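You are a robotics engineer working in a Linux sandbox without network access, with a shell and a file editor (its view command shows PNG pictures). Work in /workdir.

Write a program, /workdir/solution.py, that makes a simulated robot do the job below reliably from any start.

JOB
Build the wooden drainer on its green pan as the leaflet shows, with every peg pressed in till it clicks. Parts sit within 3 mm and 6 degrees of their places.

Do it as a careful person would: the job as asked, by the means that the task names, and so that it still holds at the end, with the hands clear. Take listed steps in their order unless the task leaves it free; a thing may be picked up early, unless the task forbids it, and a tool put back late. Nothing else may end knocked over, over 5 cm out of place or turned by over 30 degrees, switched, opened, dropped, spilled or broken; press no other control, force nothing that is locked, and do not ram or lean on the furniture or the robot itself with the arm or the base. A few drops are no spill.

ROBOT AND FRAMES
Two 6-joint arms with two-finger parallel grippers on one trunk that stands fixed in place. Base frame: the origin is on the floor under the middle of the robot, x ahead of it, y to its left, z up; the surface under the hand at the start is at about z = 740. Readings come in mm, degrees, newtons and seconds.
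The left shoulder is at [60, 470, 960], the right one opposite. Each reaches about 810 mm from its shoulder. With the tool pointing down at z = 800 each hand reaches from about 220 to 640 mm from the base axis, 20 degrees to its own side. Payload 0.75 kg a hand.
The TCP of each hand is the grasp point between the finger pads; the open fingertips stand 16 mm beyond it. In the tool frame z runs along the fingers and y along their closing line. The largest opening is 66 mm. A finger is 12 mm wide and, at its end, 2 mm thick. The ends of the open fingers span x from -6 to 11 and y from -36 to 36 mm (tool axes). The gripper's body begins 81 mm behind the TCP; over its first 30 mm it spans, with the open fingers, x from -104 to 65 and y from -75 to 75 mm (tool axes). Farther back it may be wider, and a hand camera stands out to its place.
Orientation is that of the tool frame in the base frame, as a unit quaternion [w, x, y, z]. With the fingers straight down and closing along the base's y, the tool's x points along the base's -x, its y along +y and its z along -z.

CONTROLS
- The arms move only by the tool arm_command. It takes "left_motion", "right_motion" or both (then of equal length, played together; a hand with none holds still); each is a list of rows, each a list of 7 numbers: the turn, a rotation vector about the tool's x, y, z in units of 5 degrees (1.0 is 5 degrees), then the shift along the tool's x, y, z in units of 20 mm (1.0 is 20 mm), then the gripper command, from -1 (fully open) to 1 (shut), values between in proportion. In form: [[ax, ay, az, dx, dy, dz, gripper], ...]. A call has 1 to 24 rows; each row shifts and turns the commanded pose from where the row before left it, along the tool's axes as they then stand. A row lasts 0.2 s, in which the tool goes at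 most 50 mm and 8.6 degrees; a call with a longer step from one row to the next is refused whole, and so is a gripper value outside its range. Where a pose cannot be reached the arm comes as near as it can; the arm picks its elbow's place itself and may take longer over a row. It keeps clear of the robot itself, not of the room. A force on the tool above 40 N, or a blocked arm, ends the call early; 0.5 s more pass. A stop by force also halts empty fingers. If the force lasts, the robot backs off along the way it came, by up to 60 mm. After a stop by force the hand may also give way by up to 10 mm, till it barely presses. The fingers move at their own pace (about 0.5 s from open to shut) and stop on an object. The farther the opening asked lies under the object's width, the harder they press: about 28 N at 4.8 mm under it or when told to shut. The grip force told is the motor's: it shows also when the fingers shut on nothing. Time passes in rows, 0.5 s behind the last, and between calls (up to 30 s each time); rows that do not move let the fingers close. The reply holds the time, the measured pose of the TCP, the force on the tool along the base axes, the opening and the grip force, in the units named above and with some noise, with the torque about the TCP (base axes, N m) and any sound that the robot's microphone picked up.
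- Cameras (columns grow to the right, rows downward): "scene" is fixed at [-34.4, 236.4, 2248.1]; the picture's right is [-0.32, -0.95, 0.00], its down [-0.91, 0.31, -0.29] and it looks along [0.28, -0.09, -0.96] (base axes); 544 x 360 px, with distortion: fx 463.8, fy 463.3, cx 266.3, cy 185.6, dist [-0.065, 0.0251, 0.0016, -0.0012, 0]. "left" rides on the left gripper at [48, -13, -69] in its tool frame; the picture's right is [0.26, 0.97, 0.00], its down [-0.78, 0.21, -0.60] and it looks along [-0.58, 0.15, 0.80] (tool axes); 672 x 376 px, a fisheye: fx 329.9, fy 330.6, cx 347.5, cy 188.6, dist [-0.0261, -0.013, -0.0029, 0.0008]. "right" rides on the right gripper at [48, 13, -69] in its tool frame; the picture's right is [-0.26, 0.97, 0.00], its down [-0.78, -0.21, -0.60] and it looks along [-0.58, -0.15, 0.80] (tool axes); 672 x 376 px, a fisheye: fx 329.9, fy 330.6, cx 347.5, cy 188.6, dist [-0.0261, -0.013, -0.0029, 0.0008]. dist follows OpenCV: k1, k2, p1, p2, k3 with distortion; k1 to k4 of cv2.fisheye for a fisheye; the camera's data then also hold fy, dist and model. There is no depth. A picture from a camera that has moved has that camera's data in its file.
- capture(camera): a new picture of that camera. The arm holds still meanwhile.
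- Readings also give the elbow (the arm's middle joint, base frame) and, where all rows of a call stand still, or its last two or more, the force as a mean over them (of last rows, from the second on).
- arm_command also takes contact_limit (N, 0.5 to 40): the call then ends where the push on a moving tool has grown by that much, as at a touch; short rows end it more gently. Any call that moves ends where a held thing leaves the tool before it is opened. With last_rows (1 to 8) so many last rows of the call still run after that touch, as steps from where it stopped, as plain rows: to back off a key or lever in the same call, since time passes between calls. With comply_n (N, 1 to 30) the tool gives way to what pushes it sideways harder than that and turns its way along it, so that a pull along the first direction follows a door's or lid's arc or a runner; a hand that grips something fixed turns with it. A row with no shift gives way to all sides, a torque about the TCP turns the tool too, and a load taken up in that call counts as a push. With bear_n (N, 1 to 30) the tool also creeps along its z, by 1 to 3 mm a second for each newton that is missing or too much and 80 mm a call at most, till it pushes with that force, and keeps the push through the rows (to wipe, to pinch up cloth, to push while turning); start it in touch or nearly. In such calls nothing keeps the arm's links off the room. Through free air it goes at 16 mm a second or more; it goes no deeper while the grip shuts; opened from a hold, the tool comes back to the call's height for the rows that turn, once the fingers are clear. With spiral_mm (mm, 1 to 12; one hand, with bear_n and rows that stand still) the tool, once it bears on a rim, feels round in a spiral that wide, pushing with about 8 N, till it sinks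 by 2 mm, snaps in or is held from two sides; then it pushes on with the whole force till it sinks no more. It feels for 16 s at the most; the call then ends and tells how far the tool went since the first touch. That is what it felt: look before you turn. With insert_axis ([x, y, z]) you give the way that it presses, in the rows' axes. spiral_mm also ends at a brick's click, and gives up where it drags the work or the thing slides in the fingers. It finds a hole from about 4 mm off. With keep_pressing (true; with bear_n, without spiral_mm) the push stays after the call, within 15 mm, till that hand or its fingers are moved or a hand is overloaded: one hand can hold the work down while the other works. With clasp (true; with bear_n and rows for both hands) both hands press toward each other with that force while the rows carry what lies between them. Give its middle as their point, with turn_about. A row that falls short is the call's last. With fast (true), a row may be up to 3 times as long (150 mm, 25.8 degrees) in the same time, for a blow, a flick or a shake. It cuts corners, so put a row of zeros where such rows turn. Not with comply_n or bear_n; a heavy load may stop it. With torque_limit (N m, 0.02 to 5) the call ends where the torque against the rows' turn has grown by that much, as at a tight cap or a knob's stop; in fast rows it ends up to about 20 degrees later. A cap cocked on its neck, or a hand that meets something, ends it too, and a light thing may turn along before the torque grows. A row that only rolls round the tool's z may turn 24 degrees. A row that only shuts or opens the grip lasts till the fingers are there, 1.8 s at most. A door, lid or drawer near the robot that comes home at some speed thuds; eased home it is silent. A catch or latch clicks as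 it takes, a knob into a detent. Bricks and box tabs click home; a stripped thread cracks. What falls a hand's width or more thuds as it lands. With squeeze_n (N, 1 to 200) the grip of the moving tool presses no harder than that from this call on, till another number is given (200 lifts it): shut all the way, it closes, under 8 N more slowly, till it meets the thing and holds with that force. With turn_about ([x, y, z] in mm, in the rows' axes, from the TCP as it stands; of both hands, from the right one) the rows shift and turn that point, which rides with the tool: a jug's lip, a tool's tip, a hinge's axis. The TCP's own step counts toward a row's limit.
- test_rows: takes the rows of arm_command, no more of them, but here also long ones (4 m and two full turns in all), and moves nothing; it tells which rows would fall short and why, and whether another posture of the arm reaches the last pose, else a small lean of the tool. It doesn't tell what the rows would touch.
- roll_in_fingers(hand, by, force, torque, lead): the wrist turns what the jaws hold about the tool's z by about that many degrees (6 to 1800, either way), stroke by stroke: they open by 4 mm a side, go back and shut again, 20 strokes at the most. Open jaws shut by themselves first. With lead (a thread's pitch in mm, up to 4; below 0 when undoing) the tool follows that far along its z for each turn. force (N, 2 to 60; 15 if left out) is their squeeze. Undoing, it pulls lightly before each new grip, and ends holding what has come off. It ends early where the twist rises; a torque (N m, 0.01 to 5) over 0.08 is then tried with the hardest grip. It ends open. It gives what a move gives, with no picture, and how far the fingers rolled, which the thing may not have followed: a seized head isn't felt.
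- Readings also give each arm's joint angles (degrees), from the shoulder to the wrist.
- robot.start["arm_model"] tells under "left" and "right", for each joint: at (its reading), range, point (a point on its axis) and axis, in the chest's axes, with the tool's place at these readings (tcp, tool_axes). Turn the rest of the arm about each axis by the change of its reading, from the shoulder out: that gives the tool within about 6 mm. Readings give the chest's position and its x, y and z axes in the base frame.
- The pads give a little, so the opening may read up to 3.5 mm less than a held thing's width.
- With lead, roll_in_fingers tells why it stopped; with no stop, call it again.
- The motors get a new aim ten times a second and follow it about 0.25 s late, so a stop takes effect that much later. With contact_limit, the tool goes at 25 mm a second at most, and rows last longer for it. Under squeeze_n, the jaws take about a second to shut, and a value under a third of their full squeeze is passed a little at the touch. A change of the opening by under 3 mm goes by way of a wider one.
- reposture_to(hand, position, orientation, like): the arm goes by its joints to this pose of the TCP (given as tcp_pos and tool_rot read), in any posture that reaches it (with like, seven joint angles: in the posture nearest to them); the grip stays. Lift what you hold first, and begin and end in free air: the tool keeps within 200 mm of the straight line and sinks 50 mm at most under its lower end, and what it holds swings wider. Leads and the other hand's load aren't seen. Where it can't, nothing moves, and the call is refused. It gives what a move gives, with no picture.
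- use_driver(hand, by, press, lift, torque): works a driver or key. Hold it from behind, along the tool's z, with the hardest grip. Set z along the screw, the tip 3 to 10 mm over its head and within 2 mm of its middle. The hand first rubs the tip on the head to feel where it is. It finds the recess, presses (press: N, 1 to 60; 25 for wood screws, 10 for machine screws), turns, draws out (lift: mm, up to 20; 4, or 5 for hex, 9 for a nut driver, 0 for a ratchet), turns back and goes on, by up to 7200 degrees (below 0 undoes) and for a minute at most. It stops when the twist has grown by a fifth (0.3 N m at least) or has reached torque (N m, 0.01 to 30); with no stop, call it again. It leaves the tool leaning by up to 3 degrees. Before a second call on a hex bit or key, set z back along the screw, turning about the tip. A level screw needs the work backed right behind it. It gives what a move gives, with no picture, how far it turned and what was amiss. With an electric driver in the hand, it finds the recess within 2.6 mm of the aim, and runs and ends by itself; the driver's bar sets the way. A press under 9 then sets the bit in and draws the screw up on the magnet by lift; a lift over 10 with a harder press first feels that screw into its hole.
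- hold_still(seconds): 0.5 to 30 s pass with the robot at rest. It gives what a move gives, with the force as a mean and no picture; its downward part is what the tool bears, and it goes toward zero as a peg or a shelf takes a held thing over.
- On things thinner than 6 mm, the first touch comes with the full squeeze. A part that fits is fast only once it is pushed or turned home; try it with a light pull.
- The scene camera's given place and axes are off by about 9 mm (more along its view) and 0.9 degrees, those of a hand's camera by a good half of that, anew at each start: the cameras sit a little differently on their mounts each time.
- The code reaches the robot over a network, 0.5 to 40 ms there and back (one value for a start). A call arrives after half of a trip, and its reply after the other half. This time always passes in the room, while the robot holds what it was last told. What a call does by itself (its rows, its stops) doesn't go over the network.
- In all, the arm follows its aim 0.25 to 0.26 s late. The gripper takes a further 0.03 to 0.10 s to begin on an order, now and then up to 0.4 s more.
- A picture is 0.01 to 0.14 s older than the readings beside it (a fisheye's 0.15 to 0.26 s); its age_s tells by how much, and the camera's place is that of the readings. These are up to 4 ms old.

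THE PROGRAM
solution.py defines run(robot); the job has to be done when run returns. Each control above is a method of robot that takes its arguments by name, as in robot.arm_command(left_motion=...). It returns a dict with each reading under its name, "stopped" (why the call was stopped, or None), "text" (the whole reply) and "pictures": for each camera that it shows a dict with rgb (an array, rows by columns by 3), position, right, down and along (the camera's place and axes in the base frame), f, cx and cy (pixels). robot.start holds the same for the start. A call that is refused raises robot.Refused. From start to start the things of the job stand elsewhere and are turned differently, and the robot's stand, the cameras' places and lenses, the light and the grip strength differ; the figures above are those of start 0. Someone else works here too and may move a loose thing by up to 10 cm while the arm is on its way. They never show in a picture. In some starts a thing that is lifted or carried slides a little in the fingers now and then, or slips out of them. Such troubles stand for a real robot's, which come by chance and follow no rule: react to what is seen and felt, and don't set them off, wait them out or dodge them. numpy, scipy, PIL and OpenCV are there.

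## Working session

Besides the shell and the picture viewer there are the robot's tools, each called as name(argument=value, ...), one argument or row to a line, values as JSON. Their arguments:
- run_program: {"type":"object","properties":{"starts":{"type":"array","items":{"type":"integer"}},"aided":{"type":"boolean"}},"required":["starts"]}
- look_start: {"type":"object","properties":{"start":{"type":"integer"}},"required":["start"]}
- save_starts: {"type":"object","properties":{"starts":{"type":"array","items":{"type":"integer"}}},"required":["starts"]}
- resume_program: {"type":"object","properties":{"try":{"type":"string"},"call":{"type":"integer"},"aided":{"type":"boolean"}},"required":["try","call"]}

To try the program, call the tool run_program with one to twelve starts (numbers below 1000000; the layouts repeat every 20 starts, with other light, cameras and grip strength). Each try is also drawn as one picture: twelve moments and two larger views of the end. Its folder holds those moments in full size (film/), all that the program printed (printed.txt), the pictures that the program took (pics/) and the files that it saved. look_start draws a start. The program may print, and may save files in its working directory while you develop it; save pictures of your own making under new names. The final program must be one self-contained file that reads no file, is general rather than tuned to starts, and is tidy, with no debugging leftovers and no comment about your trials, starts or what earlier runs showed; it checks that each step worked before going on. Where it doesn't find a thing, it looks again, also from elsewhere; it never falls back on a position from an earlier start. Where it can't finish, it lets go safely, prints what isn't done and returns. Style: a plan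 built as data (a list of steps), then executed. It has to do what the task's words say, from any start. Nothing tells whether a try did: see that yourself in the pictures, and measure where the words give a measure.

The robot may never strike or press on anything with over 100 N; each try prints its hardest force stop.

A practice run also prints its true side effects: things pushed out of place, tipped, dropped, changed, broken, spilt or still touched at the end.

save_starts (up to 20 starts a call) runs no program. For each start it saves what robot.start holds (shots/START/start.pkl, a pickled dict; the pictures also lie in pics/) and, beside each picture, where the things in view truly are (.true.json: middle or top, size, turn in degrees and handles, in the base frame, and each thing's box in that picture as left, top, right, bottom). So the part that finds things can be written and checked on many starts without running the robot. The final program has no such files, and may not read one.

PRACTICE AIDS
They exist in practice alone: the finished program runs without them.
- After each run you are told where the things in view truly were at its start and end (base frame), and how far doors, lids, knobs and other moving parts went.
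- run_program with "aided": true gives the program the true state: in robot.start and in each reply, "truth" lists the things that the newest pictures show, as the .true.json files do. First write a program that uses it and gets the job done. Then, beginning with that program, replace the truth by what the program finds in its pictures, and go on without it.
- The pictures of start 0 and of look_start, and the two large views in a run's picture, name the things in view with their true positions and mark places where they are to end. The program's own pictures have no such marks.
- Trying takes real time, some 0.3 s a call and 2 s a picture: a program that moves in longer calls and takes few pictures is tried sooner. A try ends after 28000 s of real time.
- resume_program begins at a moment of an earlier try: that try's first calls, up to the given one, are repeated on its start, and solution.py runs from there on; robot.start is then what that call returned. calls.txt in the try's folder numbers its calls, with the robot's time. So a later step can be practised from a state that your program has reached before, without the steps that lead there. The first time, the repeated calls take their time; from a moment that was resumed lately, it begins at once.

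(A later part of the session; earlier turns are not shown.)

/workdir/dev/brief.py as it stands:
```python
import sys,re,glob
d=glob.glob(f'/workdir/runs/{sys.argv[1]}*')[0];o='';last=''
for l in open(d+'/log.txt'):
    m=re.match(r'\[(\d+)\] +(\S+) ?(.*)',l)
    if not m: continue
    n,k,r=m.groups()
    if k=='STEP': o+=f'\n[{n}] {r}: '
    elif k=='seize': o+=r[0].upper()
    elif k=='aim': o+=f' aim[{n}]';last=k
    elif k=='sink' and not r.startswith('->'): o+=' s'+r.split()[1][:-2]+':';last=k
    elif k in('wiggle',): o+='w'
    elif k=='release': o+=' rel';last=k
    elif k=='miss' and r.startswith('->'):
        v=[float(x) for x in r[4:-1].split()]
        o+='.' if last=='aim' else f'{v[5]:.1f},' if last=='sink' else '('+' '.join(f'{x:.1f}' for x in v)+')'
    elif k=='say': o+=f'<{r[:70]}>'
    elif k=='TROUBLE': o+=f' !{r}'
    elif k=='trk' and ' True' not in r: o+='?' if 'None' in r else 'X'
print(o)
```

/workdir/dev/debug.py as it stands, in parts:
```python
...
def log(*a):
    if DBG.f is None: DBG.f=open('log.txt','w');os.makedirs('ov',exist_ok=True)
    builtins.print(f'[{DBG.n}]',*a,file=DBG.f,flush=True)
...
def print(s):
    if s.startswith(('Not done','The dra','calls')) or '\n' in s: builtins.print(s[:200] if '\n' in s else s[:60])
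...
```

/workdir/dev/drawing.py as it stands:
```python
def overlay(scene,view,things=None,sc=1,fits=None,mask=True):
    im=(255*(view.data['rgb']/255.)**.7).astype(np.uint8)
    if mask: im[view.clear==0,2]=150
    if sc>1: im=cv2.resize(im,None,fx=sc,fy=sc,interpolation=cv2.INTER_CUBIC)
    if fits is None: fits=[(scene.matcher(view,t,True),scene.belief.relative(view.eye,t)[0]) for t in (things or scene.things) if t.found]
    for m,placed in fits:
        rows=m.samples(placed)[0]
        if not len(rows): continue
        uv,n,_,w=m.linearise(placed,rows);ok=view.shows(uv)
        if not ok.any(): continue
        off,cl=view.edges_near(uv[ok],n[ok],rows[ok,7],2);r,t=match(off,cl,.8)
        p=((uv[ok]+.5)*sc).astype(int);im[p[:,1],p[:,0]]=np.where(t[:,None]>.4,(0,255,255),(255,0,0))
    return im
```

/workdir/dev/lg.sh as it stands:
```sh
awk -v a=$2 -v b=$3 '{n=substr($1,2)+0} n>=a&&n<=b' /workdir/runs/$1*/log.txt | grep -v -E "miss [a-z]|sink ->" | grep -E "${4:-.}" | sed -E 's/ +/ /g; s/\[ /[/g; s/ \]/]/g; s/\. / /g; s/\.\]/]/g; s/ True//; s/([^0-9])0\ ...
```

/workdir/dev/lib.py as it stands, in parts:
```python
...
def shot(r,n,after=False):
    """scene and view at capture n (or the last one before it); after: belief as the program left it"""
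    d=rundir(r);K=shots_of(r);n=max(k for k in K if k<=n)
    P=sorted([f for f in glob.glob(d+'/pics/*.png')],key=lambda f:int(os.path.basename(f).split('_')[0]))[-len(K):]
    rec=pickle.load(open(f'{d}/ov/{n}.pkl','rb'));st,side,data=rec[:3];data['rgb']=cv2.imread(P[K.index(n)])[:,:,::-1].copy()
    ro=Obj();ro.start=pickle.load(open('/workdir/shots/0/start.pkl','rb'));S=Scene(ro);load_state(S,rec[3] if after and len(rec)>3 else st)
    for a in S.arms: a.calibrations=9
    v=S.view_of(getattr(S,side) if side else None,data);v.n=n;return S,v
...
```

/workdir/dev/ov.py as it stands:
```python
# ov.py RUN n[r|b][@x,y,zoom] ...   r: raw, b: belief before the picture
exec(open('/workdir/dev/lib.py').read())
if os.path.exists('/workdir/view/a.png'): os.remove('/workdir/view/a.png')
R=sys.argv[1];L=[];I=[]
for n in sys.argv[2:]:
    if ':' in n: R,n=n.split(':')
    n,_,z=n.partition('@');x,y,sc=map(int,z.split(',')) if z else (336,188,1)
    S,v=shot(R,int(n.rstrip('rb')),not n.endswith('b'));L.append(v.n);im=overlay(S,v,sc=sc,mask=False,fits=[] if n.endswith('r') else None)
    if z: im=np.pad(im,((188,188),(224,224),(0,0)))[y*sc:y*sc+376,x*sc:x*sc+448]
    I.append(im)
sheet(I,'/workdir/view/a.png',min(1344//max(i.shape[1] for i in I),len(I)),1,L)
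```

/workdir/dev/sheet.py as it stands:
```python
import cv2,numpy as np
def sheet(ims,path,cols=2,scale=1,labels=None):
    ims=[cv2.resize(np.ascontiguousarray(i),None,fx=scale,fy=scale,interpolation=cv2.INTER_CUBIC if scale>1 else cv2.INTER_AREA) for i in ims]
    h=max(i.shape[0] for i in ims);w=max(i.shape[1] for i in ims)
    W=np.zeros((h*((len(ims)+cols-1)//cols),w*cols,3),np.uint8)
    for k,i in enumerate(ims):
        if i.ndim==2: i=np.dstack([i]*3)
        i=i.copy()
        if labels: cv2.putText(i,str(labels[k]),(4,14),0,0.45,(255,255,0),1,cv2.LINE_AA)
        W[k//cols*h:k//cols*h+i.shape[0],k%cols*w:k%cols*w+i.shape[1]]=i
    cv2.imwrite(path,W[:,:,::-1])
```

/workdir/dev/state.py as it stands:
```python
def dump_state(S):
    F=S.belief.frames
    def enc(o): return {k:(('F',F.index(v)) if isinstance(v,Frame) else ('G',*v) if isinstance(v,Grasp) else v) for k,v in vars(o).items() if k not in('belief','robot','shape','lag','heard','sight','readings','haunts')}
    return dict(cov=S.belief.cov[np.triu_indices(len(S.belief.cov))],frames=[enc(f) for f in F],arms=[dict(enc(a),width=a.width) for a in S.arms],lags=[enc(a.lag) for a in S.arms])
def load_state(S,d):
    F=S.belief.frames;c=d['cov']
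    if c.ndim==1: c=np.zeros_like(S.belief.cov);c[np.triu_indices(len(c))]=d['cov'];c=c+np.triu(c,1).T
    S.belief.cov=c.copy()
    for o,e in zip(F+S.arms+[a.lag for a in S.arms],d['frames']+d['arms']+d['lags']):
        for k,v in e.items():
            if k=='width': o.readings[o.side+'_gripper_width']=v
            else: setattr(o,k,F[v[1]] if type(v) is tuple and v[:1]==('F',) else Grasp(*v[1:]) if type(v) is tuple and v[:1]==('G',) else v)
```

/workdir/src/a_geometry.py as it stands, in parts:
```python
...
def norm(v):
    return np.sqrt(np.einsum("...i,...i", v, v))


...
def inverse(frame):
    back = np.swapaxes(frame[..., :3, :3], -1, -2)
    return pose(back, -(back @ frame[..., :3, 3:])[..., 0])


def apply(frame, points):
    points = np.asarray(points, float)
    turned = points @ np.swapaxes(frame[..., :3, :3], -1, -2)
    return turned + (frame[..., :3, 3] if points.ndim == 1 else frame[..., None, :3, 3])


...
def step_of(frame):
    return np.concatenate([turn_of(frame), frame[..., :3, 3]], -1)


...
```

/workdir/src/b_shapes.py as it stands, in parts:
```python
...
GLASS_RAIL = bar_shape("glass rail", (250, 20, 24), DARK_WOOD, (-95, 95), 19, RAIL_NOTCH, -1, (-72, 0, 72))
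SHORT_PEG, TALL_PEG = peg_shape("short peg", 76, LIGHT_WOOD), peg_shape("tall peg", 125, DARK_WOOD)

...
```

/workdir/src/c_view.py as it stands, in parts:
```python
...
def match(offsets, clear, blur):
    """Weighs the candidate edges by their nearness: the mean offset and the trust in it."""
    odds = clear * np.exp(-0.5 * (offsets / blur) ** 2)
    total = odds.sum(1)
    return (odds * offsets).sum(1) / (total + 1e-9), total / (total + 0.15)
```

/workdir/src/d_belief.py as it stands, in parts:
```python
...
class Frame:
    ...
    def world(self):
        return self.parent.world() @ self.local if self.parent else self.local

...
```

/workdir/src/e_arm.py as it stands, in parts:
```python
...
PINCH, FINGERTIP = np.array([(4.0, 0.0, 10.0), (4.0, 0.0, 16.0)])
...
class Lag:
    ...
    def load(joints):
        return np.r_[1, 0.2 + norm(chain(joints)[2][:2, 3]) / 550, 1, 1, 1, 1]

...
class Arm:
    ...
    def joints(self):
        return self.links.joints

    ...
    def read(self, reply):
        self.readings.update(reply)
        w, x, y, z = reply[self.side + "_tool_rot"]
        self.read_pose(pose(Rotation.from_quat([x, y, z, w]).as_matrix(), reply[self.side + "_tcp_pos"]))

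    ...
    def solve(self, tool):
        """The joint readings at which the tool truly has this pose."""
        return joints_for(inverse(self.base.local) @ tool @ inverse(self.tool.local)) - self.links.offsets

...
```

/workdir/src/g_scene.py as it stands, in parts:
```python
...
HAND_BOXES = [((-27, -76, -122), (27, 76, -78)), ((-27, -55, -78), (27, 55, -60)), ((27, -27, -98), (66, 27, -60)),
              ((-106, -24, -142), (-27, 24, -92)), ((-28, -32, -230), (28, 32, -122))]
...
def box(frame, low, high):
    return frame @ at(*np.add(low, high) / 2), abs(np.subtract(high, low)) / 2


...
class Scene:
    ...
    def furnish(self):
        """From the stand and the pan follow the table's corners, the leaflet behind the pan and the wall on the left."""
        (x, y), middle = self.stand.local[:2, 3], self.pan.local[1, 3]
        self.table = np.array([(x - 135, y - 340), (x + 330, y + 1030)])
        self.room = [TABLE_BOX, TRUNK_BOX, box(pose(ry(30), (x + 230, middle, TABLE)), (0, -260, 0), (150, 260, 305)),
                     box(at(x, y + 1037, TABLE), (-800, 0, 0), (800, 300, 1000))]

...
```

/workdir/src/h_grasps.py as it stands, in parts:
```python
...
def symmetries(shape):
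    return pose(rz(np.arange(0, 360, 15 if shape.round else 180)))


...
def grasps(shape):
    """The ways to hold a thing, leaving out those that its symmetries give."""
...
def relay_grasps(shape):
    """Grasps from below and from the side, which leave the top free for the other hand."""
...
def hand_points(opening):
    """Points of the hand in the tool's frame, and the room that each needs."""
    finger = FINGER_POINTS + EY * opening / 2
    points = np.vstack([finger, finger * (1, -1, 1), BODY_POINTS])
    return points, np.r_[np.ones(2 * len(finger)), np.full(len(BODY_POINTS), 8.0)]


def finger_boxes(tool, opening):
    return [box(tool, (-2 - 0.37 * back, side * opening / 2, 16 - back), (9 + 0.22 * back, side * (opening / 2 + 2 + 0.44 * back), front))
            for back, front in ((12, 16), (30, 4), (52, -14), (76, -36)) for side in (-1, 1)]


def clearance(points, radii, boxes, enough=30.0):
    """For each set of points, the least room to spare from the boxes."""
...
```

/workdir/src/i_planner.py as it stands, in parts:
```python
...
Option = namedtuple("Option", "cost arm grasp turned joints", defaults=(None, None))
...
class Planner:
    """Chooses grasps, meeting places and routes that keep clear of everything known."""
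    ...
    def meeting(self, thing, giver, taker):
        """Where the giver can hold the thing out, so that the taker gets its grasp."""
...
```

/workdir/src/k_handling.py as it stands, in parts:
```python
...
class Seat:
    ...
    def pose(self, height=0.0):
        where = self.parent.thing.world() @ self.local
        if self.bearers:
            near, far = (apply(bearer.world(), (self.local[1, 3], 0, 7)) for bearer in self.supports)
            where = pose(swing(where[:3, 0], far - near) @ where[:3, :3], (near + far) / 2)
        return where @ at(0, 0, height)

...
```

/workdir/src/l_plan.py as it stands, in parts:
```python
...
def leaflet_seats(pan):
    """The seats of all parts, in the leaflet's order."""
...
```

run_program(
  starts=[44,42,57,41,46,51,54,59],
)

```text
start 44: the program ran to its end; ended at 617 s after 303 calls; force stops 0; side effects: none; picture: runs/017_start44/film.png
truly, at the start (base frame, mm): green drainer pan middle [574.0, -29.0, 747.0], turned -90.0 degrees; notched bearer middle [598.0, 243.0, 761.0], turned -94.0 degrees; notched bearer middle [424.0, -42.0, 753.0], turned 7.0 degrees; plate rail middle [593.0, 406.0, 760.0], turned -173.0 degrees; plate rail middle [602.0, 293.0, 760.0], turned -4.0 degrees; glass rail middle [606.0, 343.0, 760.0], turned -4.0 degrees; cream cutlery pot middle [692.0, -472.0, 790.0], turned -113.0 degrees; green pot divider middle [675.0, -298.0, 798.0], turned -90.0 degrees; short drainer peg middle [470.0, -268.0, 786.0], turned -90.0 degrees; short drainer peg middle [470.0, -314.0, 786.0], turned -90.0 degrees; short drainer peg middle [470.0, -360.0, 786.0], turned -90.0 degrees; short drainer peg middle [470.0, -406.0, 786.0], turned -90.0 degrees; short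 drainer peg middle [470.0, -452.0, 786.0], turned -90.0 degrees; short drainer peg middle [518.0, -268.0, 786.0], turned -90.0 degrees; short drainer peg middle [518.0, -314.0, 786.0], turned -90.0 degrees; short drainer peg middle [518.0, -360.0, 786.0], turned -90.0 degrees
truly, at the end (base frame, mm): green drainer pan middle [523.0, -34.0, 747.0], turned -92.0 degrees; notched bearer middle [521.0, -94.0, 758.0], turned 88.0 degrees; notched bearer middle [527.0, 96.0, 758.0], turned 88.0 degrees; plate rail middle [593.0, 406.0, 760.0], turned -173.0 degrees; plate rail middle [525.0, 1.0, 765.0], turned -92.0 degrees; glass rail middle [606.0, 343.0, 760.0], turned -4.0 degrees; cream cutlery pot middle [692.0, -472.0, 790.0], turned -113.0 degrees; green pot divider middle [675.0, -298.0, 798.0], turned -90.0 degrees; short drainer peg middle [470.0, -268.0, 786.0], turned -90.0 degrees; short drainer peg middle [470.0, -314.0, 786.0], turned -90.0 degrees; short drainer peg middle [470.0, -360.0, 786.0], turned -90.0 degrees; short drainer peg middle [470.0, -406.0, 786.0], turned -90.0 degrees; short drainer peg middle [470.0, -452.0, 786.0], turned -90.0 degrees; short drainer peg middle [518.0, -268.0, 786.0], turned -90.0 degrees; short drainer peg middle [518.0, -314.0, 786.0], turned -90.0 degrees; short drainer peg middle [518.0, -360.0, 786.0], turned -90.0 degrees
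Not done: fit the glass rail; have the pan within reach for 
calls 303 sim 617s real 650s cpu 53s

start 42: the program ran to its end; ended at 1844 s after 1265 calls; force stops 1, the hardest at 40 N; side effects: none; picture: runs/017_start42/film.png
truly, at the start (base frame, mm): green drainer pan middle [513.0, 119.0, 747.0], turned 86.0 degrees; notched bearer middle [532.0, 399.0, 761.0], turned -96.0 degrees; notched bearer middle [527.0, 349.0, 761.0], turned -96.0 degrees; plate rail middle [495.0, 567.0, 760.0], turned -19.0 degrees; plate rail middle [536.0, 449.0, 760.0], turned -6.0 degrees; glass rail middle [541.0, 498.0, 760.0], turned -6.0 degrees; cream cutlery pot middle [602.0, -358.0, 788.0], turned -136.0 degrees; green pot divider middle [625.0, -148.0, 798.0], turned -90.0 degrees; short drainer peg middle [420.0, -118.0, 786.0], turned -90.0 degrees; short drainer peg middle [420.0, -164.0, 786.0], turned -90.0 degrees; short drainer peg middle [420.0, -210.0, 786.0], turned -90.0 degrees; short drainer peg middle [420.0, -256.0, 786.0], turned -90.0 degrees; short drainer peg middle [420.0, -302.0, 786.0], turned -90.0 degrees; short drainer peg middle [468.0, -118.0, 786.0], turned -90.0 degrees; short drainer peg middle [468.0, -164.0, 786.0], turned -90.0 degrees; short drainer peg middle [468.0, -210.0, 786.0], turned -90.0 degrees
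truly, at the end (base frame, mm): green drainer pan middle [503.0, 121.0, 747.0], turned 87.0 degrees; notched bearer middle [505.0, 181.0, 758.0], turned -93.0 degrees; notched bearer middle [496.0, -9.0, 758.0], turned -93.0 degrees; plate rail middle [562.0, 83.0, 765.0], turned 87.0 degrees; plate rail middle [500.0, 86.0, 765.0], turned -93.0 degrees; glass rail middle [438.0, 89.0, 765.0], turned -93.0 degrees; cream cutlery pot middle [509.0, 252.0, 787.0], turned 87.0 degrees; green pot divider middle [508.0, 251.0, 799.0], turned -92.0 degrees; short drainer peg middle [496.0, 14.0, 801.0], turned 132.0 degrees; short drainer peg middle [498.0, 50.0, 801.0], turned 163.0 degrees; short drainer peg middle [500.0, 86.0, 801.0], turned -49.0 degrees; short drainer peg middle [502.0, 122.0, 801.0], turned 13.0 degrees; short drainer peg middle [503.0, 158.0, 801.0], turned -19.0 degrees; short drainer peg middle [558.0, 11.0, 801.0], turned -92.0 degrees; short drainer peg middle [560.0, 47.0, 801.0], turned 90.0 degrees; short drainer peg middle [562.0, 83.0, 801.0], turned -170.0 degrees
The drainer is built.
calls 1265 sim 1844s real 2680s cpu 166s

start 57: the program ran to its end; ended at 2778 s after 1546 calls; force stops 0; side effects: none; picture: runs/017_start57/film.png
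truly, at the start (base frame, mm): green drainer pan middle [570.0, 74.0, 747.0], turned -88.0 degrees; notched bearer middle [547.0, 361.0, 761.0], turned -84.0 degrees; notched bearer middle [580.0, 274.0, 749.0], turned 89.0 degrees; plate rail middle [498.0, 513.0, 760.0], turned -3.0 degrees; plate rail middle [542.0, 411.0, 760.0], turned 6.0 degrees; glass rail middle [537.0, 461.0, 760.0], turned 6.0 degrees; cream cutlery pot middle [642.0, -377.0, 790.0], turned 159.0 degrees; green pot divider middle [625.0, -198.0, 798.0], turned -90.0 degrees; short drainer peg middle [420.0, -168.0, 786.0], turned -90.0 degrees; short drainer peg middle [420.0, -214.0, 786.0], turned -90.0 degrees; short drainer peg middle [420.0, -260.0, 786.0], turned -90.0 degrees; short drainer peg middle [420.0, -306.0, 786.0], turned -90.0 degrees; short drainer peg middle [420.0, -352.0, 786.0], turned -90.0 degrees; short drainer peg middle [468.0, -168.0, 786.0], turned -90.0 degrees; short drainer peg middle [468.0, -214.0, 786.0], turned -90.0 degrees; short drainer peg middle [468.0, -260.0, 786.0], turned -90.0 degrees
truly, at the end (base frame, mm): green drainer pan middle [500.0, 74.0, 747.0], turned -88.0 degrees; notched bearer middle [495.0, 203.0, 758.0], turned -88.0 degrees; notched bearer middle [503.0, 13.0, 758.0], turned 92.0 degrees; plate rail middle [437.0, 105.0, 765.0], turned -88.0 degrees; plate rail middle [498.0, 108.0, 765.0], turned -88.0 degrees; glass rail middle [561.0, 110.0, 765.0], turned -88.0 degrees; cream cutlery pot middle [639.0, -377.0, 790.0], turned 159.0 degrees; green pot divider middle [622.0, -199.0, 798.0], turned -90.0 degrees; short drainer peg middle [495.0, 180.0, 801.0], turned 60.0 degrees; short drainer peg middle [497.0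, 144.0, 801.0], turned -12.0 degrees; short drainer peg middle [498.0, 108.0, 801.0], turned 47.0 degrees; short drainer peg middle [499.0, 71.0, 801.0], turned -164.0 degrees; short drainer peg middle [501.0, 36.0, 801.0], turned 108.0 degrees; short drainer peg middle [434.0, 177.0, 801.0], turned -58.0 degrees; short drainer peg middle [435.0, 141.0, 801.0], turned -29.0 degrees; short drainer peg middle [474.0, 158.0, 773.0], turned 114.0 degrees
Not done: fit the peg 3 of the front rail; fit the peg 4 of 
calls 1546 sim 2778s real 3173s cpu 206s

start 41: the program ran to its end; ended at 1835 s after 1173 calls; force stops 0; side effects: none; picture: runs/017_start41/film.png
truly, at the start (base frame, mm): green drainer pan middle [470.0, 18.0, 747.0], turned -87.0 degrees; notched bearer middle [301.0, 206.0, 760.0], turned -14.0 degrees; notched bearer middle [500.0, 237.0, 761.0], turned 91.0 degrees; plate rail middle [491.0, 492.0, 750.0], turned -10.0 degrees; plate rail middle [448.0, 340.0, 760.0], turned -2.0 degrees; glass rail middle [450.0, 390.0, 760.0], turned -2.0 degrees; cream cutlery pot middle [566.0, -409.0, 790.0], turned 144.0 degrees; green pot divider middle [525.0, -248.0, 798.0], turned -90.0 degrees; short drainer peg middle [320.0, -218.0, 786.0], turned -90.0 degrees; short drainer peg middle [320.0, -264.0, 786.0], turned -90.0 degrees; short drainer peg middle [320.0, -310.0, 786.0], turned -90.0 degrees; short drainer peg middle [320.0, -356.0, 786.0], turned -90.0 degrees; short drainer peg middle [320.0, -402.0, 786.0], turned -90.0 degrees; short drainer peg middle [368.0, -218.0, 786.0], turned -90.0 degrees; short drainer peg middle [368.0, -264.0, 786.0], turned -90.0 degrees; short drainer peg middle [368.0, -310.0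, 786.0], turned -90.0 degrees
truly, at the end (base frame, mm): green drainer pan middle [452.0, 20.0, 747.0], turned -87.0 degrees; notched bearer middle [443.0, 150.0, 758.0], turned 93.0 degrees; notched bearer middle [455.0, -40.0, 758.0], turned -87.0 degrees; plate rail middle [387.0, 51.0, 765.0], turned 93.0 degrees; plate rail middle [479.0, 561.0, 756.0], turned 82.0 degrees; glass rail middle [511.0, 58.0, 765.0], turned -87.0 degrees; cream cutlery pot middle [459.0, -112.0, 787.0], turned 93.0 degrees; green pot divider middle [459.0, -112.0, 799.0], turned -87.0 degrees; short drainer peg middle [469.0, 491.0, 795.0], turned 51.0 degrees; short drainer peg middle [474.0, 527.0, 794.0], turned 174.0 degrees; short drainer peg middle [479.0, 563.0, 792.0], turned 116.0 degrees; short drainer peg middle [484.0, 598.0, 791.0], turned 129.0 degrees; short drainer peg middle [489.0, 634.0, 790.0], turned 128.0 degrees; short drainer peg middle [383.0, 123.0, 801.0], turned -29.0 degrees; short drainer peg middle [385.0, 87.0, 801.0], turned -59.0 degrees; short drainer peg middle [387.0, 51.0, 801.0], turned -61.0 degrees
Not done: check the drainer
calls 1173 sim 1835s real 3033s cpu 354s

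start 46: the program ran to its end; ended at 1256 s after 745 calls; force stops 0; side effects: none; picture: runs/017_start46/film.png
truly, at the start (base frame, mm): green drainer pan middle [427.0, 72.0, 747.0], turned -98.0 degrees; notched bearer middle [425.0, 359.0, 761.0], turned -91.0 degrees; notched bearer middle [425.0, 309.0, 761.0], turned -91.0 degrees; plate rail middle [552.0, 583.0, 757.0], turned -144.0 degrees; plate rail middle [463.0, 405.0, 760.0], turned 0.0 degrees; glass rail middle [427.0, 459.0, 760.0], turned -1.0 degrees; cream cutlery pot middle [416.0, -482.0, 782.0], turned -149.0 degrees; green pot divider middle [525.0, -198.0, 798.0], turned -90.0 degrees; short drainer peg middle [320.0, -168.0, 786.0], turned -90.0 degrees; short drainer peg middle [320.0, -214.0, 786.0], turned -90.0 degrees; short drainer peg middle [320.0, -260.0, 786.0], turned -90.0 degrees; short drainer peg middle [320.0, -306.0, 786.0], turned -90.0 degrees; short drainer peg middle [320.0, -352.0, 786.0], turned -90.0 degrees; short drainer peg middle [368.0, -168.0, 786.0], turned -90.0 degrees; short drainer peg middle [368.0, -214.0, 786.0], turned -90.0 degrees; short drainer peg middle [368.0, -260.0, 786.0], turned -90.0 degrees
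truly, at the end (base frame, mm): green drainer pan middle [427.0, 72.0, 747.0], turned -99.0 degrees; notched bearer middle [418.0, 13.0, 758.0], turned -99.0 degrees; notched bearer middle [446.0, 201.0, 758.0], turned -99.0 degrees; plate rail middle [370.0, 116.0, 765.0], turned 81.0 degrees; plate rail middle [432.0, 107.0, 765.0], turned -99.0 degrees; glass rail middle [493.0, 97.0, 765.0], turned -98.0 degrees; cream cutlery pot middle [416.0, -482.0, 782.0], turned -149.0 degrees; green pot divider middle [525.0, -198.0, 798.0], turned -90.0 degrees; short drainer peg middle [443.0, 179.0, 801.0], turned -128.0 degrees; short drainer peg middle [342.0, 516.0, 786.0], turned 68.0 degrees; short drainer peg middle [320.0, -260.0, 786.0], turned -90.0 degrees; short drainer peg middle [320.0, -306.0, 786.0], turned -90.0 degrees; short drainer peg middle [320.0, -352.0, 786.0], turned -90.0 degrees; short drainer peg middle [368.0, -168.0, 786.0], turned -90.0 degrees; short drainer peg middle [368.0, -214.0, 786.0], turned -90.0 degrees; short drainer peg middle [368.0, -260.0, 786.0], turned -90.0 degrees
Not done: fit the peg 2 of the middle rail; fit the peg 3 of
calls 745 sim 1256s real 1693s cpu 115s

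start 51: the program ran to its end; ended at 2257 s after 1359 calls; force stops 0; side effects: dr peg0 on the floor; dr peg1 on the floor; dr peg2 on the floor; dr peg3 on the floor; dr rail1 on the floor; picture: runs/017_start51/film.png
truly, at the start (base frame, mm): green drainer pan middle [474.0, 63.0, 747.0], turned -89.0 degrees; notched bearer middle [518.0, 612.0, 753.0], turned 99.0 degrees; notched bearer middle [425.0, 320.0, 761.0], turned 57.0 degrees; plate rail middle [490.0, 500.0, 760.0], turned 0.0 degrees; plate rail middle [500.0, 399.0, 760.0], turned 0.0 degrees; glass rail middle [476.0, 465.0, 760.0], turned 0.0 degrees; cream cutlery pot middle [655.0, -361.0, 789.0], turned 41.0 degrees; green pot divider middle [575.0, -198.0, 798.0], turned -90.0 degrees; short drainer peg middle [370.0, -168.0, 786.0], turned -90.0 degrees; short drainer peg middle [370.0, -214.0, 786.0], turned -90.0 degrees; short drainer peg middle [370.0, -260.0, 786.0], turned -90.0 degrees; short drainer peg middle [370.0, -306.0, 786.0], turned -90.0 degrees; short drainer peg middle [370.0, -352.0, 786.0], turned -90.0 degrees; short drainer peg middle [418.0, -168.0, 786.0], turned -90.0 degrees; short drainer peg middle [418.0, -214.0, 786.0], turned -90.0 degrees; short drainer peg middle [418.0, -260.0, 786.0], turned -90.0 degrees
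truly, at the end (base frame, mm): green drainer pan middle [473.0, 64.0, 747.0], turned -89.0 degrees; notched bearer middle [474.0, 4.0, 758.0], turned -89.0 degrees; notched bearer middle [469.0, 193.0, 758.0], turned 91.0 degrees; plate rail middle [410.0, 97.0, 765.0], turned -89.0 degrees; glass rail middle [533.0, 100.0, 765.0], turned -89.0 degrees; cream cutlery pot middle [655.0, -361.0, 788.0], turned 41.0 degrees; green pot divider middle [575.0, -198.0, 798.0], turned -90.0 degrees; short drainer peg middle [490.0, -73.0, 783.0], turned 148.0 degrees; short drainer peg middle [418.0, -168.0, 786.0], turned -90.0 degrees; short drainer peg middle [418.0, -214.0, 786.0], turned -90.0 degrees; short drainer peg middle [418.0, -260.0, 786.0], turned -90.0 degrees; short drainer peg middle [418.0, -306.0, 786.0], turned -90.0 degrees; short drainer peg middle [418.0, -352.0, 786.0], turned -90.0 degrees; long drainer peg middle [531.0, 172.0, 825.0], turned 60.0 degrees; long drainer peg middle [533.0, 100.0, 825.0], turned -8.0 degrees; long drainer peg middle [535.0, 27.0, 825.0], turned -48.0 degrees
Not done: fit the peg 5 of the middle rail; fit the peg 1 of
calls 1359 sim 2257s real 2791s cpu 226s

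start 54: the program ran to its end; ended at 1611 s after 1088 calls; force stops 26, the hardest at 52 N; side effects: dr peg8 is still touched; dr bearer1 is still touched; picture: runs/017_start54/film.png
truly, at the start (base frame, mm): green drainer pan middle [533.0, 28.0, 747.0], turned -83.0 degrees; notched bearer middle [522.0, 321.0, 761.0], turned -90.0 degrees; notched bearer middle [523.0, 271.0, 761.0], turned -90.0 degrees; plate rail middle [474.0, 553.0, 756.0], turned 36.0 degrees; plate rail middle [522.0, 371.0, 760.0], turned 0.0 degrees; glass rail middle [522.0, 421.0, 760.0], turned 0.0 degrees; cream cutlery pot middle [705.0, -356.0, 789.0], turned 109.0 degrees; green pot divider middle [625.0, -248.0, 798.0], turned -90.0 degrees; short drainer peg middle [420.0, -218.0, 786.0], turned -90.0 degrees; short drainer peg middle [420.0, -264.0, 786.0], turned -90.0 degrees; short drainer peg middle [420.0, -310.0, 786.0], turned -90.0 degrees; short drainer peg middle [420.0, -356.0, 786.0], turned -90.0 degrees; short drainer peg middle [420.0, -402.0, 786.0], turned -90.0 degrees; short drainer peg middle [468.0, -218.0, 786.0], turned -90.0 degrees; short drainer peg middle [468.0, -264.0, 786.0], turned -90.0 degrees; short drainer peg middle [468.0, -310.0, 786.0], turned -90.0 degrees
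truly, at the end (base frame, mm): green drainer pan middle [461.0, -47.0, 747.0], turned -82.0 degrees; notched bearer middle [471.0, -106.0, 758.0], turned -82.0 degrees; notched bearer middle [442.0, 81.0, 758.0], turned -82.0 degrees; plate rail middle [395.0, -21.0, 765.0], turned -81.0 degrees; plate rail middle [457.0, -13.0, 765.0], turned -81.0 degrees; glass rail middle [518.0, -4.0, 765.0], turned -81.0 degrees; cream cutlery pot middle [710.0, -361.0, 789.0], turned 116.0 degrees; green pot divider middle [611.0, -264.0, 798.0], turned -83.0 degrees; short drainer peg middle [446.0, 58.0, 801.0], turned 37.0 degrees; short drainer peg middle [451.0, 23.0, 801.0], turned -127.0 degrees; short drainer peg middle [457.0, -13.0, 801.0], turned -2.0 degrees; short drainer peg middle [462.0, -49.0, 801.0], turned 21.0 degrees; short drainer peg middle [467.0, -84.0, 801.0], turned -35.0 degrees; short drainer peg middle [384.0, 49.0, 801.0], turned -80.0 degrees; short drainer peg middle [390.0, 14.0, 801.0], turned -69.0 degrees; short drainer peg middle [395.0, -22.0, 801.0], turned -36.0 degrees
Not done: fit the peg 4 of the front rail; fit the peg 5 of 
calls 1088 sim 1611s real 2455s cpu 148s

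start 59: the program ran to its end; ended at 1507 s after 1106 calls; force stops 0; side effects: none; picture: runs/017_start59/film.png
truly, at the start (base frame, mm): green drainer pan middle [452.0, 115.0, 747.0], turned -95.0 degrees; notched bearer middle [532.0, 419.0, 761.0], turned -84.0 degrees; notched bearer middle [388.0, 342.0, 761.0], turned 100.0 degrees; plate rail middle [557.0, 672.0, 752.0], turned 126.0 degrees; plate rail middle [494.0, 453.0, 760.0], turned 8.0 degrees; glass rail middle [414.0, 501.0, 760.0], turned 7.0 degrees; cream cutlery pot middle [600.0, -307.0, 789.0], turned 42.0 degrees; green pot divider middle [525.0, -148.0, 798.0], turned -90.0 degrees; short drainer peg middle [320.0, -118.0, 786.0], turned -90.0 degrees; short drainer peg middle [320.0, -164.0, 786.0], turned -90.0 degrees; short drainer peg middle [320.0, -210.0, 786.0], turned -90.0 degrees; short drainer peg middle [320.0, -256.0, 786.0], turned -90.0 degrees; short drainer peg middle [320.0, -302.0, 786.0], turned -90.0 degrees; short drainer peg middle [368.0, -118.0, 786.0], turned -90.0 degrees; short drainer peg middle [368.0, -164.0, 786.0], turned -90.0 degrees; short drainer peg middle [368.0, -210.0, 786.0], turned -90.0 degrees
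truly, at the end (base frame, mm): green drainer pan middle [452.0, 115.0, 747.0], turned -95.0 degrees; notched bearer middle [446.0, 55.0, 758.0], turned -95.0 degrees; notched bearer middle [463.0, 244.0, 758.0], turned 85.0 degrees; plate rail middle [393.0, 154.0, 765.0], turned 85.0 degrees; plate rail middle [455.0, 149.0, 765.0], turned -95.0 degrees; glass rail middle [516.0, 145.0, 765.0], turned -95.0 degrees; cream cutlery pot middle [440.0, -17.0, 787.0], turned 85.0 degrees; green pot divider middle [440.0, -17.0, 799.0], turned -95.0 degrees; short drainer peg middle [461.0, 221.0, 801.0], turned -67.0 degrees; short drainer peg middle [458.0, 185.0, 801.0], turned -79.0 degrees; short drainer peg middle [455.0, 149.0, 801.0], turned 71.0 degrees; short drainer peg middle [452.0, 113.0, 801.0], turned 24.0 degrees; short drainer peg middle [449.0, 78.0, 801.0], turned 127.0 degrees; short drainer peg middle [398.0, 227.0, 801.0], turned -96.0 degrees; short drainer peg middle [396.0, 190.0, 801.0], turned 101.0 degrees; short drainer peg middle [393.0, 154.0, 801.0], turned 117.0 degrees
The drainer is built.
calls 1106 sim 1507s real 2447s cpu 177s
```

```bash
cd /workdir; cat > dev/tr.py <<'E'
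import sys,re,glob
for d in sorted(sum((glob.glob(f'/workdir/runs/{a}*') for a in sys.argv[1:]),[])):
    o='';step='';last=''
    for l in open(d+'/log.txt'):
        m=re.match(r'\[(\d+)\] +(\S+) ?(.*)',l)
        if not m: continue
        n,k,r=m.groups()
        if k=='STEP': step='{'+r+'} '
        if k=='say' and r!='heard: snap': r=' '.join(re.findall(r'heard: ([^|]*)',r)+re.findall(r'limit at (\d+ N)',r))
        elif k in('press','set_down'): r=k
        elif k=='Traceback': r='CRASH'
        elif k!='TROUBLE': continue
        if not r: continue
        r=re.sub(r'\bthe |short |is |has |was ','',r)[:32]
        o+=f',{n}' if r==last else f'; {step}{r} {n}';step='';last=r
    print(d.split('start')[1],o)
E
python dev/tr.py 017; grep -h " say " runs/017*/log.txt | grep -v "heard: snap$" | grep -v "force on the" | cut -c1-220 | head -2
```

```text
41 ; {peg 1 front} press 820; {check the drainer} left arm finds no free way 1088,1091,1094,1136,1139,1142; set_down 1145; left arm finds no free way 1145; no way found to take plate rail  1156; left arm finds no free way 1160; {move the hands clear} set_down 1163; left arm finds no free way 1163; set_down 1166
42 ; {bearer 2} bearer not where it was 101; {front} 40 N 254; {peg 1 glass} snap  295,324,398,429,505,585,675,752,783,872,947,1036,1114
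44 ; {bearer 1} right hand does not see pan 126; {glass} no way found to take glass rail  283,285,287,289,291,293,295,297,299
46 ; {peg 2 middle} no way found to take peg to its  501,503,505,507,509,511; set_down 513; not found: peg 594,671,742
51 ; {peg 5 middle} right arm does not reach that fa 792; pan not where it was 868,891,918,1042,1059; set_down 1061; thud, thud 1062; not found: peg 1165,1264,1356
54 ; {peg 2 middle} right arm does not reach that fa 646,777,1054; 40 N 1063; left arm stopped in row 22 (left 1063; 40 N 1064; left arm stopped in row 4 (left  1064; 52 N 1065; left arm stopped in row 5 (left  1065; 41 N 1066; left arm stopped in row 4 (left  1066; 40 N 1067; left arm stopped in row 4 (left  1067; 40 N 1068; left arm stopped in row 4 (left  1068; 42 N 1069; left arm stopped in row 4 (left  1069; 47 N 1070; left arm stopped in row 4 (left  1070; {free the hands} 40 N 1071; left arm stopped in row 4 (left  1071; 40 N 1072; left arm stopped in row 4 (left  1072; 40 N 1073; left arm stopped in row 4 (left  1073; 40 N 1074; left arm stopped in row 4 (left  1074; 42 N 1075; left arm stopped in row 4 (left  1075; 42 N 1076; left arm stopped in row 4 (left  1076; 41 N 1077; left arm stopped in row 4 (left  1077; 41 N 1078; left arm stopped in row 4 (left  1078; 44 N 1079; left arm stopped in row 4 (left  1079; {move the hands clear} set_down 1079; 40 N 1080; left arm stopped in row 4 (left  1080; 44 N 1081; left arm stopped in row 4 (left  1081; 42 N 1082; left arm stopped in row 4 (left  1082; 49 N 1083; left arm stopped in row 4 (left  1083; 44 N 1084; left arm stopped in row 4 (left  1084; 40 N 1085; left arm stopped in row 3 (left  1085; 40 N 1086; left arm stopped in row 4 (left  1086; 40 N 1087; left arm stopped in row 4 (left  1087; 40 N 1088; left arm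 stopped in row 4 (left  1088
57 ; {peg 3 front} not found: peg 1146; peg not where it was 1224,1247,1274; not found: peg 1354; peg not where it was 1366; not found: peg 1452,1535; peg not where it was 1542
59 ; {front} plate rail does not go in 307
[257]   say stops so far: 1, the hardest at 40 N
[258]   say stops so far: 1, the hardest at 40 N
```

```bash
cd /workdir && sed -i "s/if k=='say' and r!='heard: snap': r=' '.join(re.findall(r'heard: (\[^|\]\*)',r)/if k=='say': r=' '.join(re.findall(r'heard: (?!snap)([^|]*)',r)/; s/        if not r: continue/        if not r or 'stopped in row' in r and 'force on' in r: continue/; s/print(d.split('start')\[1\],o)/print(d.split('start')[1],o[:420])/" dev/tr.py; n=$(grep "STEP check" runs/017_start41/log.txt | tr -d '[]' | cut -d' ' -f1); sh dev/lg.sh 017_start41 $n $((n+12)) "rail|miss|check|pick" | head -16; echo 44; sh dev/lg.sh 017_start44 100 150 "slide|pan|TROU" | head -24;  grep slide_pan runs/017_start44/log.txt
```

```text
[1066] miss -> [-.4 -.07 .32 .31 -1.11 -.35]
[1066] STEP check the drainer
[1071] trk L plate rail sc.59 n235 sh.72 [.4 -2.7 .7 -6.3 -.8 4.4]
[1071] trk L glass rail sc.58 n213 sh.78 [-.3 .2 -.1 -.1 -.3 -0]
[1071] trk L plate rail sc.44 n218 sh.68 [-2.3 -.6 -.4 -.5 .7 -.7]
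[1074] trk R plate rail sc.63 n127 sh.53 [-0 0 .2 .2 .2 -.3]
[1074] trk R glass rail sc.62 n175 sh.68 [-1.1 1.3 .2 .3 .2 -2.3]
[1074] trk R plate rail sc.63 n191 sh.64 [-.2 .1 -.1 .1 0 -.2]
[1074] miss -> [.26 -.39 -.08 -.35 .17 .68]
[1074] miss -> [.12 -.24 .13 .27 -.3 .11]
[1074] miss -> [.4 -3.32 0 -1.87 -.28 .05]
[1074] check middle rail t=1476
[1077] trk L plate rail sc.66 n289 sh.66 [.3 3.5 .1 3.3 .3 -.3]
[1077] miss -> [.51 -1.59 -.15 -.86 -.43 1.59]
[1077] find plate rail t=1485
[1077] pick plate rail t=1485
44
[100] trk L pan sc.73 n427 sh.40 [.2 -.5 .1 -.4 .5 .5]
[100] slide_pan t=235
[104] trk R pan sc.70 n533 sh.61 [.1 -.3 .4 -1.4 -.1 2.6]
[106] trk R pan sc.67 n497 sh.57 [-.1 -.1 -.1 -0 -0 .3]
[111] study right pan 2.0 t=262
[113] trk R pan False sc.26 n392 sh.68 [.1 -.4 3.4 3.8 7.4 -.9]
[117] trk R pan False sc.33 n348 sh.65 [-.2 -.4 -.1 1 4.9 -.2]
[120] trk R pan False sc.44 n380 sh.65 [.4 .2 -.1 2.3 -3.9 -.1]
[123] trk R pan False sc.37 n407 sh.68 [-.3 -.1 -.3 .7 10.9 -.4]
[126] trk R pan False sc.26 n452 sh.80 [-.3 .3 .1 -13.4 -9 1.1]
[126] TROUBLE the right hand does not see the pan
[128] find pan t=305
[131] saw pan sc.77 sh.74 [564 -29 747] -91 0
[141] find pan t=332
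[100] slide_pan  t=235
[189] slide_pan  t=396
[206] slide_pan -> -25.38074170761263
[266] slide_pan  t=540
[283] slide_pan -> -15.096423856043828
```

```bash
cd /workdir && sh dev/lg.sh 017_start46 478 501 "trk|seize|width|hand_over" | sed 's/short peg/peg/' | tail -16; echo 51; sh dev/lg.sh 017_start51 855 893 "pan|miss|say|TROU|push|sink|recov|place" | sed 's/short peg/peg/' | head -32
```

```text
[480] trk R peg sc.85 n37 sh.73 [-.1 0 0 -.2 .1 .2]
[482] trk R peg stand sc.83 n382 sh.63 [.1 -.1 -0 0 .2 .2]
[482] trk R peg sc.85 n51 sh.73 [-0 .1 0 -.2 -.1 .3]
[484] trk R peg stand sc.82 n431 sh.58 [0 0 -.1 -.2 .2 -.1]
[484] trk R peg sc.84 n65 sh.73 [-.1 .1 -0 -0 -0 .1]
[485] width 10.5 28.9
[487] trk R peg sc.80 n57 sh.69 [-2.5 7.1 0 -1.5 -.3 2.5]
[487] hand_over right t=683
[489] trk R peg sc.82 n51 sh.66 [1.1 -5.5 -0 -.8 -.3 .3]
[489] seize left peg 26.0 t=688
[491] trk L peg sc.80 n77 sh.70 [-.4 -1.3 -0 -.2 -.3 -3.4]
[493] trk L peg sc.78 n87 sh.72 [-.3 -.1 -0 -.9 .2 -1]
[495] trk L peg sc.79 n91 sh.71 [-.3 .3 0 -1.5 1.6 -1]
[497] width 10.7 29.3
[500] trk R peg sc.71 n39 sh.68 [.1 .1 -1.6 -3.5 1.4 -3.5]
[501] trk L peg sc.78 n94 sh.76 [-.1 -.2 .1 1.5 -.5 1.1]
51
[856] trk L pan sc.53 n1394 sh.70 [-0 -0 -0 .1 0 -.1]
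[857] trk R pan sc.47 n765 sh.34 [-.1 -0 -0 .3 .3 -.2]
[857] miss -> [-1.27 -1.18 .11 8.81 -9.81 -17.78]
[861] trk L pan sc.54 n1458 sh.74 [-0 0 0 -.1 -0 -0]
[862] trk R pan sc.56 n1357 sh.60 [-.1 .1 -0 -0 -.2 .1]
[862] find pan t=1129
[862] miss -> [-.36 -.18 .11 8.12 -9.23 -17.73]
[866] trk L pan sc.50 n1327 sh.60 [0 .1 0 .3 -.3 .3]
[868] trk L pan False sc.40 n1266 sh.51 [0 0 -0 .1 .4 .1]
[868] TROUBLE the pan is not where it was
[868] recover t=1143
[870] find pan t=1146
[873] saw pan sc.58 sh.84 [473 62 748] -88 0
[876] saw pan sc.54 sh.90 [473 64 745] -88 0
[878] saw pan sc.56 sh1.00 [468 66 745] -90 1
[880] saw pan sc.60 sh.84 [472 62 747] -88 0
[883] saw pan sc.55 sh.90 [473 64 746] -88 0
[883] saw pan sc.56 sh1.00 [468 66 745] -90 1
[886] saw pan sc.61 sh.84 [473 62 747] -88 0
[886] miss -> [-.46 .07 75.11 8.17 -9.25 -17.71]
[889] trk L pan sc.49 n1331 sh.59 [.1 -.1 -0 -.8 -.3 -.3]
[891] trk L pan False sc.42 n1272 sh.52 [.2 -.2 -0 -.1 .4 -.4]
[891] TROUBLE the pan is not where it was
[891] recover t=1208
[893] find pan t=1211
```

```bash
cd /workdir && python dev/brief.py 017_start51 | sed -n '15,20p' | cut -c1-420;python dev/brief.py 017_start54 | grep -E "peg (2|4) middle" | cut -c1-300; python dev/ov.py 017_start51 789 790 856 866
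```

```text
[445] peg 3 glass: (-0.5 0.4 88.3 287.2 -77.2 -14.3)R aim[457]..... sp:12.9,w5.8,<heard: snap> rel
[484] peg 1 middle: (-0.4 0.5 88.4 335.7 -108.0 -14.2)L aim[500]...... sp:8.9,<heard: snap> rel
[526] peg 2 middle: (0.1 0.1 88.5 346.5 -108.9 -15.7)RLRL aim[585]......... sp:6.5,<heard: snap> rel
[620] peg 3 middle: (-0.1 0.2 88.5 356.6 -111.1 -15.4)RLR aim[661]..... sp:9.1,<heard: snap> rel
[684] peg 4 middle: (-0.1 0.2 88.5 366.4 -111.7 -15.3)R? aim[698]?.?....?..?.?. sp:6.0,<heard: snap> rel
[733] peg 5 middle: (0.3 -0.1 88.5 375.9 -113.2 -16.7)RLR aim[778]... sp:-0.1,5.3, !the right arm does not reach that farLR aim[828]XXX.XXX.XXX.XXX.XXX.XXX. sp:XXX3.2,XXX-15.3,X?-17.7,X?-17.8, relX?(-0.4 -0.2 0.1 8.1 -9.2 -17.7)LX !the pan is not where it was(-0.5 0.1 75.1 8.2 -9.2 -17.7)LX !the pan is not where it was(-0.4 0.1 75.1 8.2 -9.2 -17.7)LX !the pan is not where it was(-0.4 -0.0 60.1 8.1 -9.2 -17.9)L aim[93
[623] peg 2 middle: (-0.7 0.7 81.4 344.9 -102.3 -14.4)R aim[638]... !the right arm does not reach that farLRL aim[698]...... sp:8.1,<heard: snap> rel
[780] peg 4 middle: (-0.6 0.8 81.5 363.4 -115.6 -15.2)RLR aim[825]......... sp:9.4,4.8,<heard: snap> rel
```

View /workdir/view/a.png

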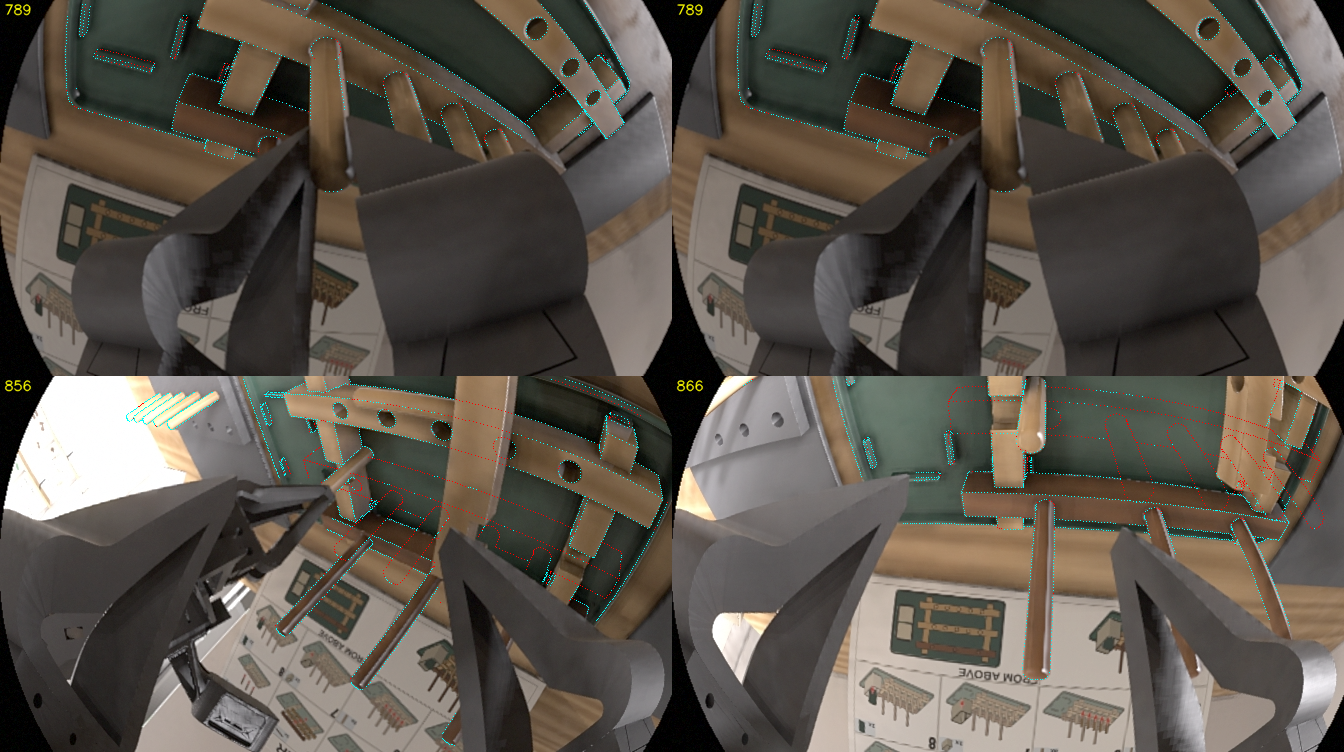

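```bash
cd /workdir && sed -i "s/elif k=='sink' and not r.startswith('->'): o+=' s'+r.split()\[1\]\[:-2\]+':'/elif k=='sink' and not r.startswith('->'): o+=' s:'/; s/elif k=='STEP'/elif k=='STEP'/; s/if k=='STEP': o+=f'\\\\n\[{n}\] {r}: '/if k=='STEP': o+=f'\\\\n[{n}] {r}: ';last=k/; s/elif k=='miss' and r.startswith('->'):/elif k=='miss' and r.startswith('->') and last!='STEP':/" dev/brief.py; cat >> dev/lib.py <<'E'
def seats_of(S):
    seats=leaflet_seats(S.pan);used=[]
    for s in seats:
        if not all(s.supports): continue
        t=min([t for t in S.things if t.shape is s.shape],key=lambda t:norm((t.world()-s.pose())[:3,3]))
        if norm((t.world()-s.pose())[:3,3])<15: s.thing=t
    return {s.name.replace(' of the','').replace(' rail',''):s for s in seats}
E
cat > /tmp/t.py <<'E'
exec(open('/workdir/dev/lib.py').read())
for r,n,sn in(('017_start51',790,'peg 5 middle'),('017_start54',646,'peg 2 middle'),('017_start54',777,'peg 3 middle'),('017_start54',1054,'peg 4 front')):
    S,v=shot(r,n,True);a=S.right;s=seats_of(S)[sn];print(n,v.n,a.joints.round(),a.tool.world()[:3,3].round(),a.load and a.solve(s.pose(10)@inverse(a.load.local)).round())
S,v=shot('017_start46',501,True);S.furnish();P=Planner(S);a=S.left;t=a.load;print(step_of(t.local),step_of(a.grasp.hold))
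g=Option(0,a,a.grasp._replace(hold=t.local))
for r in relay_grasps(t.shape)+grasps(t.shape)[9:10]:
    takes=t.local@symmetries(t.shape)@inverse(r.hold);hand=[box(pose(), *c) for c in HAND_BOXES] + finger_boxes(pose(), 18);pts,rad=hand_points(26)
    print(norm(apply(takes,PINCH)-PINCH).max().round(),clearance(apply(takes,pts),rad,hand).max().round(1),P.meeting(t,g,Option(0,S.right,r)) is not None)
E
python /tmp/t.py;  sh dev/lg.sh 017_start54 1040 1066 "mov|TROU|hand|seize|place|recov|miss" | cut -c1-100 | head -24
```

```text
790 789 [49. 58. 40.  2. 65. -2.] [471.  28. 841.] [49. 55. 43.  3. 66. -3.]
646 646 [  57.   57.   43.  -14.   50. -150.] [457.  84. 855.] [  57.   64.   29.  -11.   62. -155.]
777 775 [51. 61. 31.  1. 65.  3.] [471.  58. 857.] [51. 62. 32.  1. 63.  3.]
1054 1054 [ 53.  49.  48.   3.  73. -12.] [415.  14. 880.] [ 52.  69.  11.   3.  99. -11.]
[-128.19    0.86  125.57   -0.23    0.13    7.1 ] [ 127.28    0.   -127.28    2.     -0.     10.  ]
22.0 4.5 False
4.0 -4.4 False
22.0 4.5 False
4.0 -4.4 False
28.0 4.1 False
[1041] mov r [468 -356 850] err [-.4 -.3 -4] .8deg
[1042] place right peg 4 of the front rail t=1531
[1043] mov l [203 466 1041] err [-2.7 2.2 .9] 1.0deg
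[1044] mov r [416 13 873] err [.6 -.4 -1.4] .3deg q [52 47 53 3 67 -12]
[1046] say left hand out of reach, approached as far as the arm can: row 15 (row 15: the arm would m
[1046] mov l [306 85 870] err [3.7 -8.5 10.7] 6.9deg q [-68 28 138 158 64 47]
[1048] miss -> [.3 .64 .31 2.65 -2.71 21.19]
[1049] mov r [416 15 876] err [-1 -.7 1.6] .4deg
[1051] miss -> [.97 .89 -.29 -2.16 1.85 16.13]
[1052] mov r [416 15 880] err [.3 1.3 .4] .2deg
[1054] miss -> [7.26 6.06 -.07 -6.35 7.22 21.78]
[1054] TROUBLE the right arm does not reach that far
[1054] recover t=1551
[1057] mov r [410 6 918] err [-.9 .1 .3] .3deg
[1057] hand_over right t=1556
[1059] mov l [180 493 1022] err [-28 30.3 -18.4] 8.5deg q [18 -44 133 -2 93 10]
[1061] mov r [525 40 978] err [-.3 1.4 -.3] .4deg q [34 51 55 89 54 -62]
[1062] seize left short peg 26.0 t=1574
[1063] say stops so far: 1, the hardest at 40 N | stopped in row 22 (left hand): the force on the to
[1063] TROUBLE the left arm was stopped in row 22 (left hand): the force on the tool passed its limi
[1063] recover t=1580
[1064] say stops so far: 2, the hardest at 40 N | stopped in row 4 (left hand): the force on the too
[1064] TROUBLE the left arm was stopped in row 4 (left hand): the force on the tool passed its limit
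[1064] recover t=1581
```

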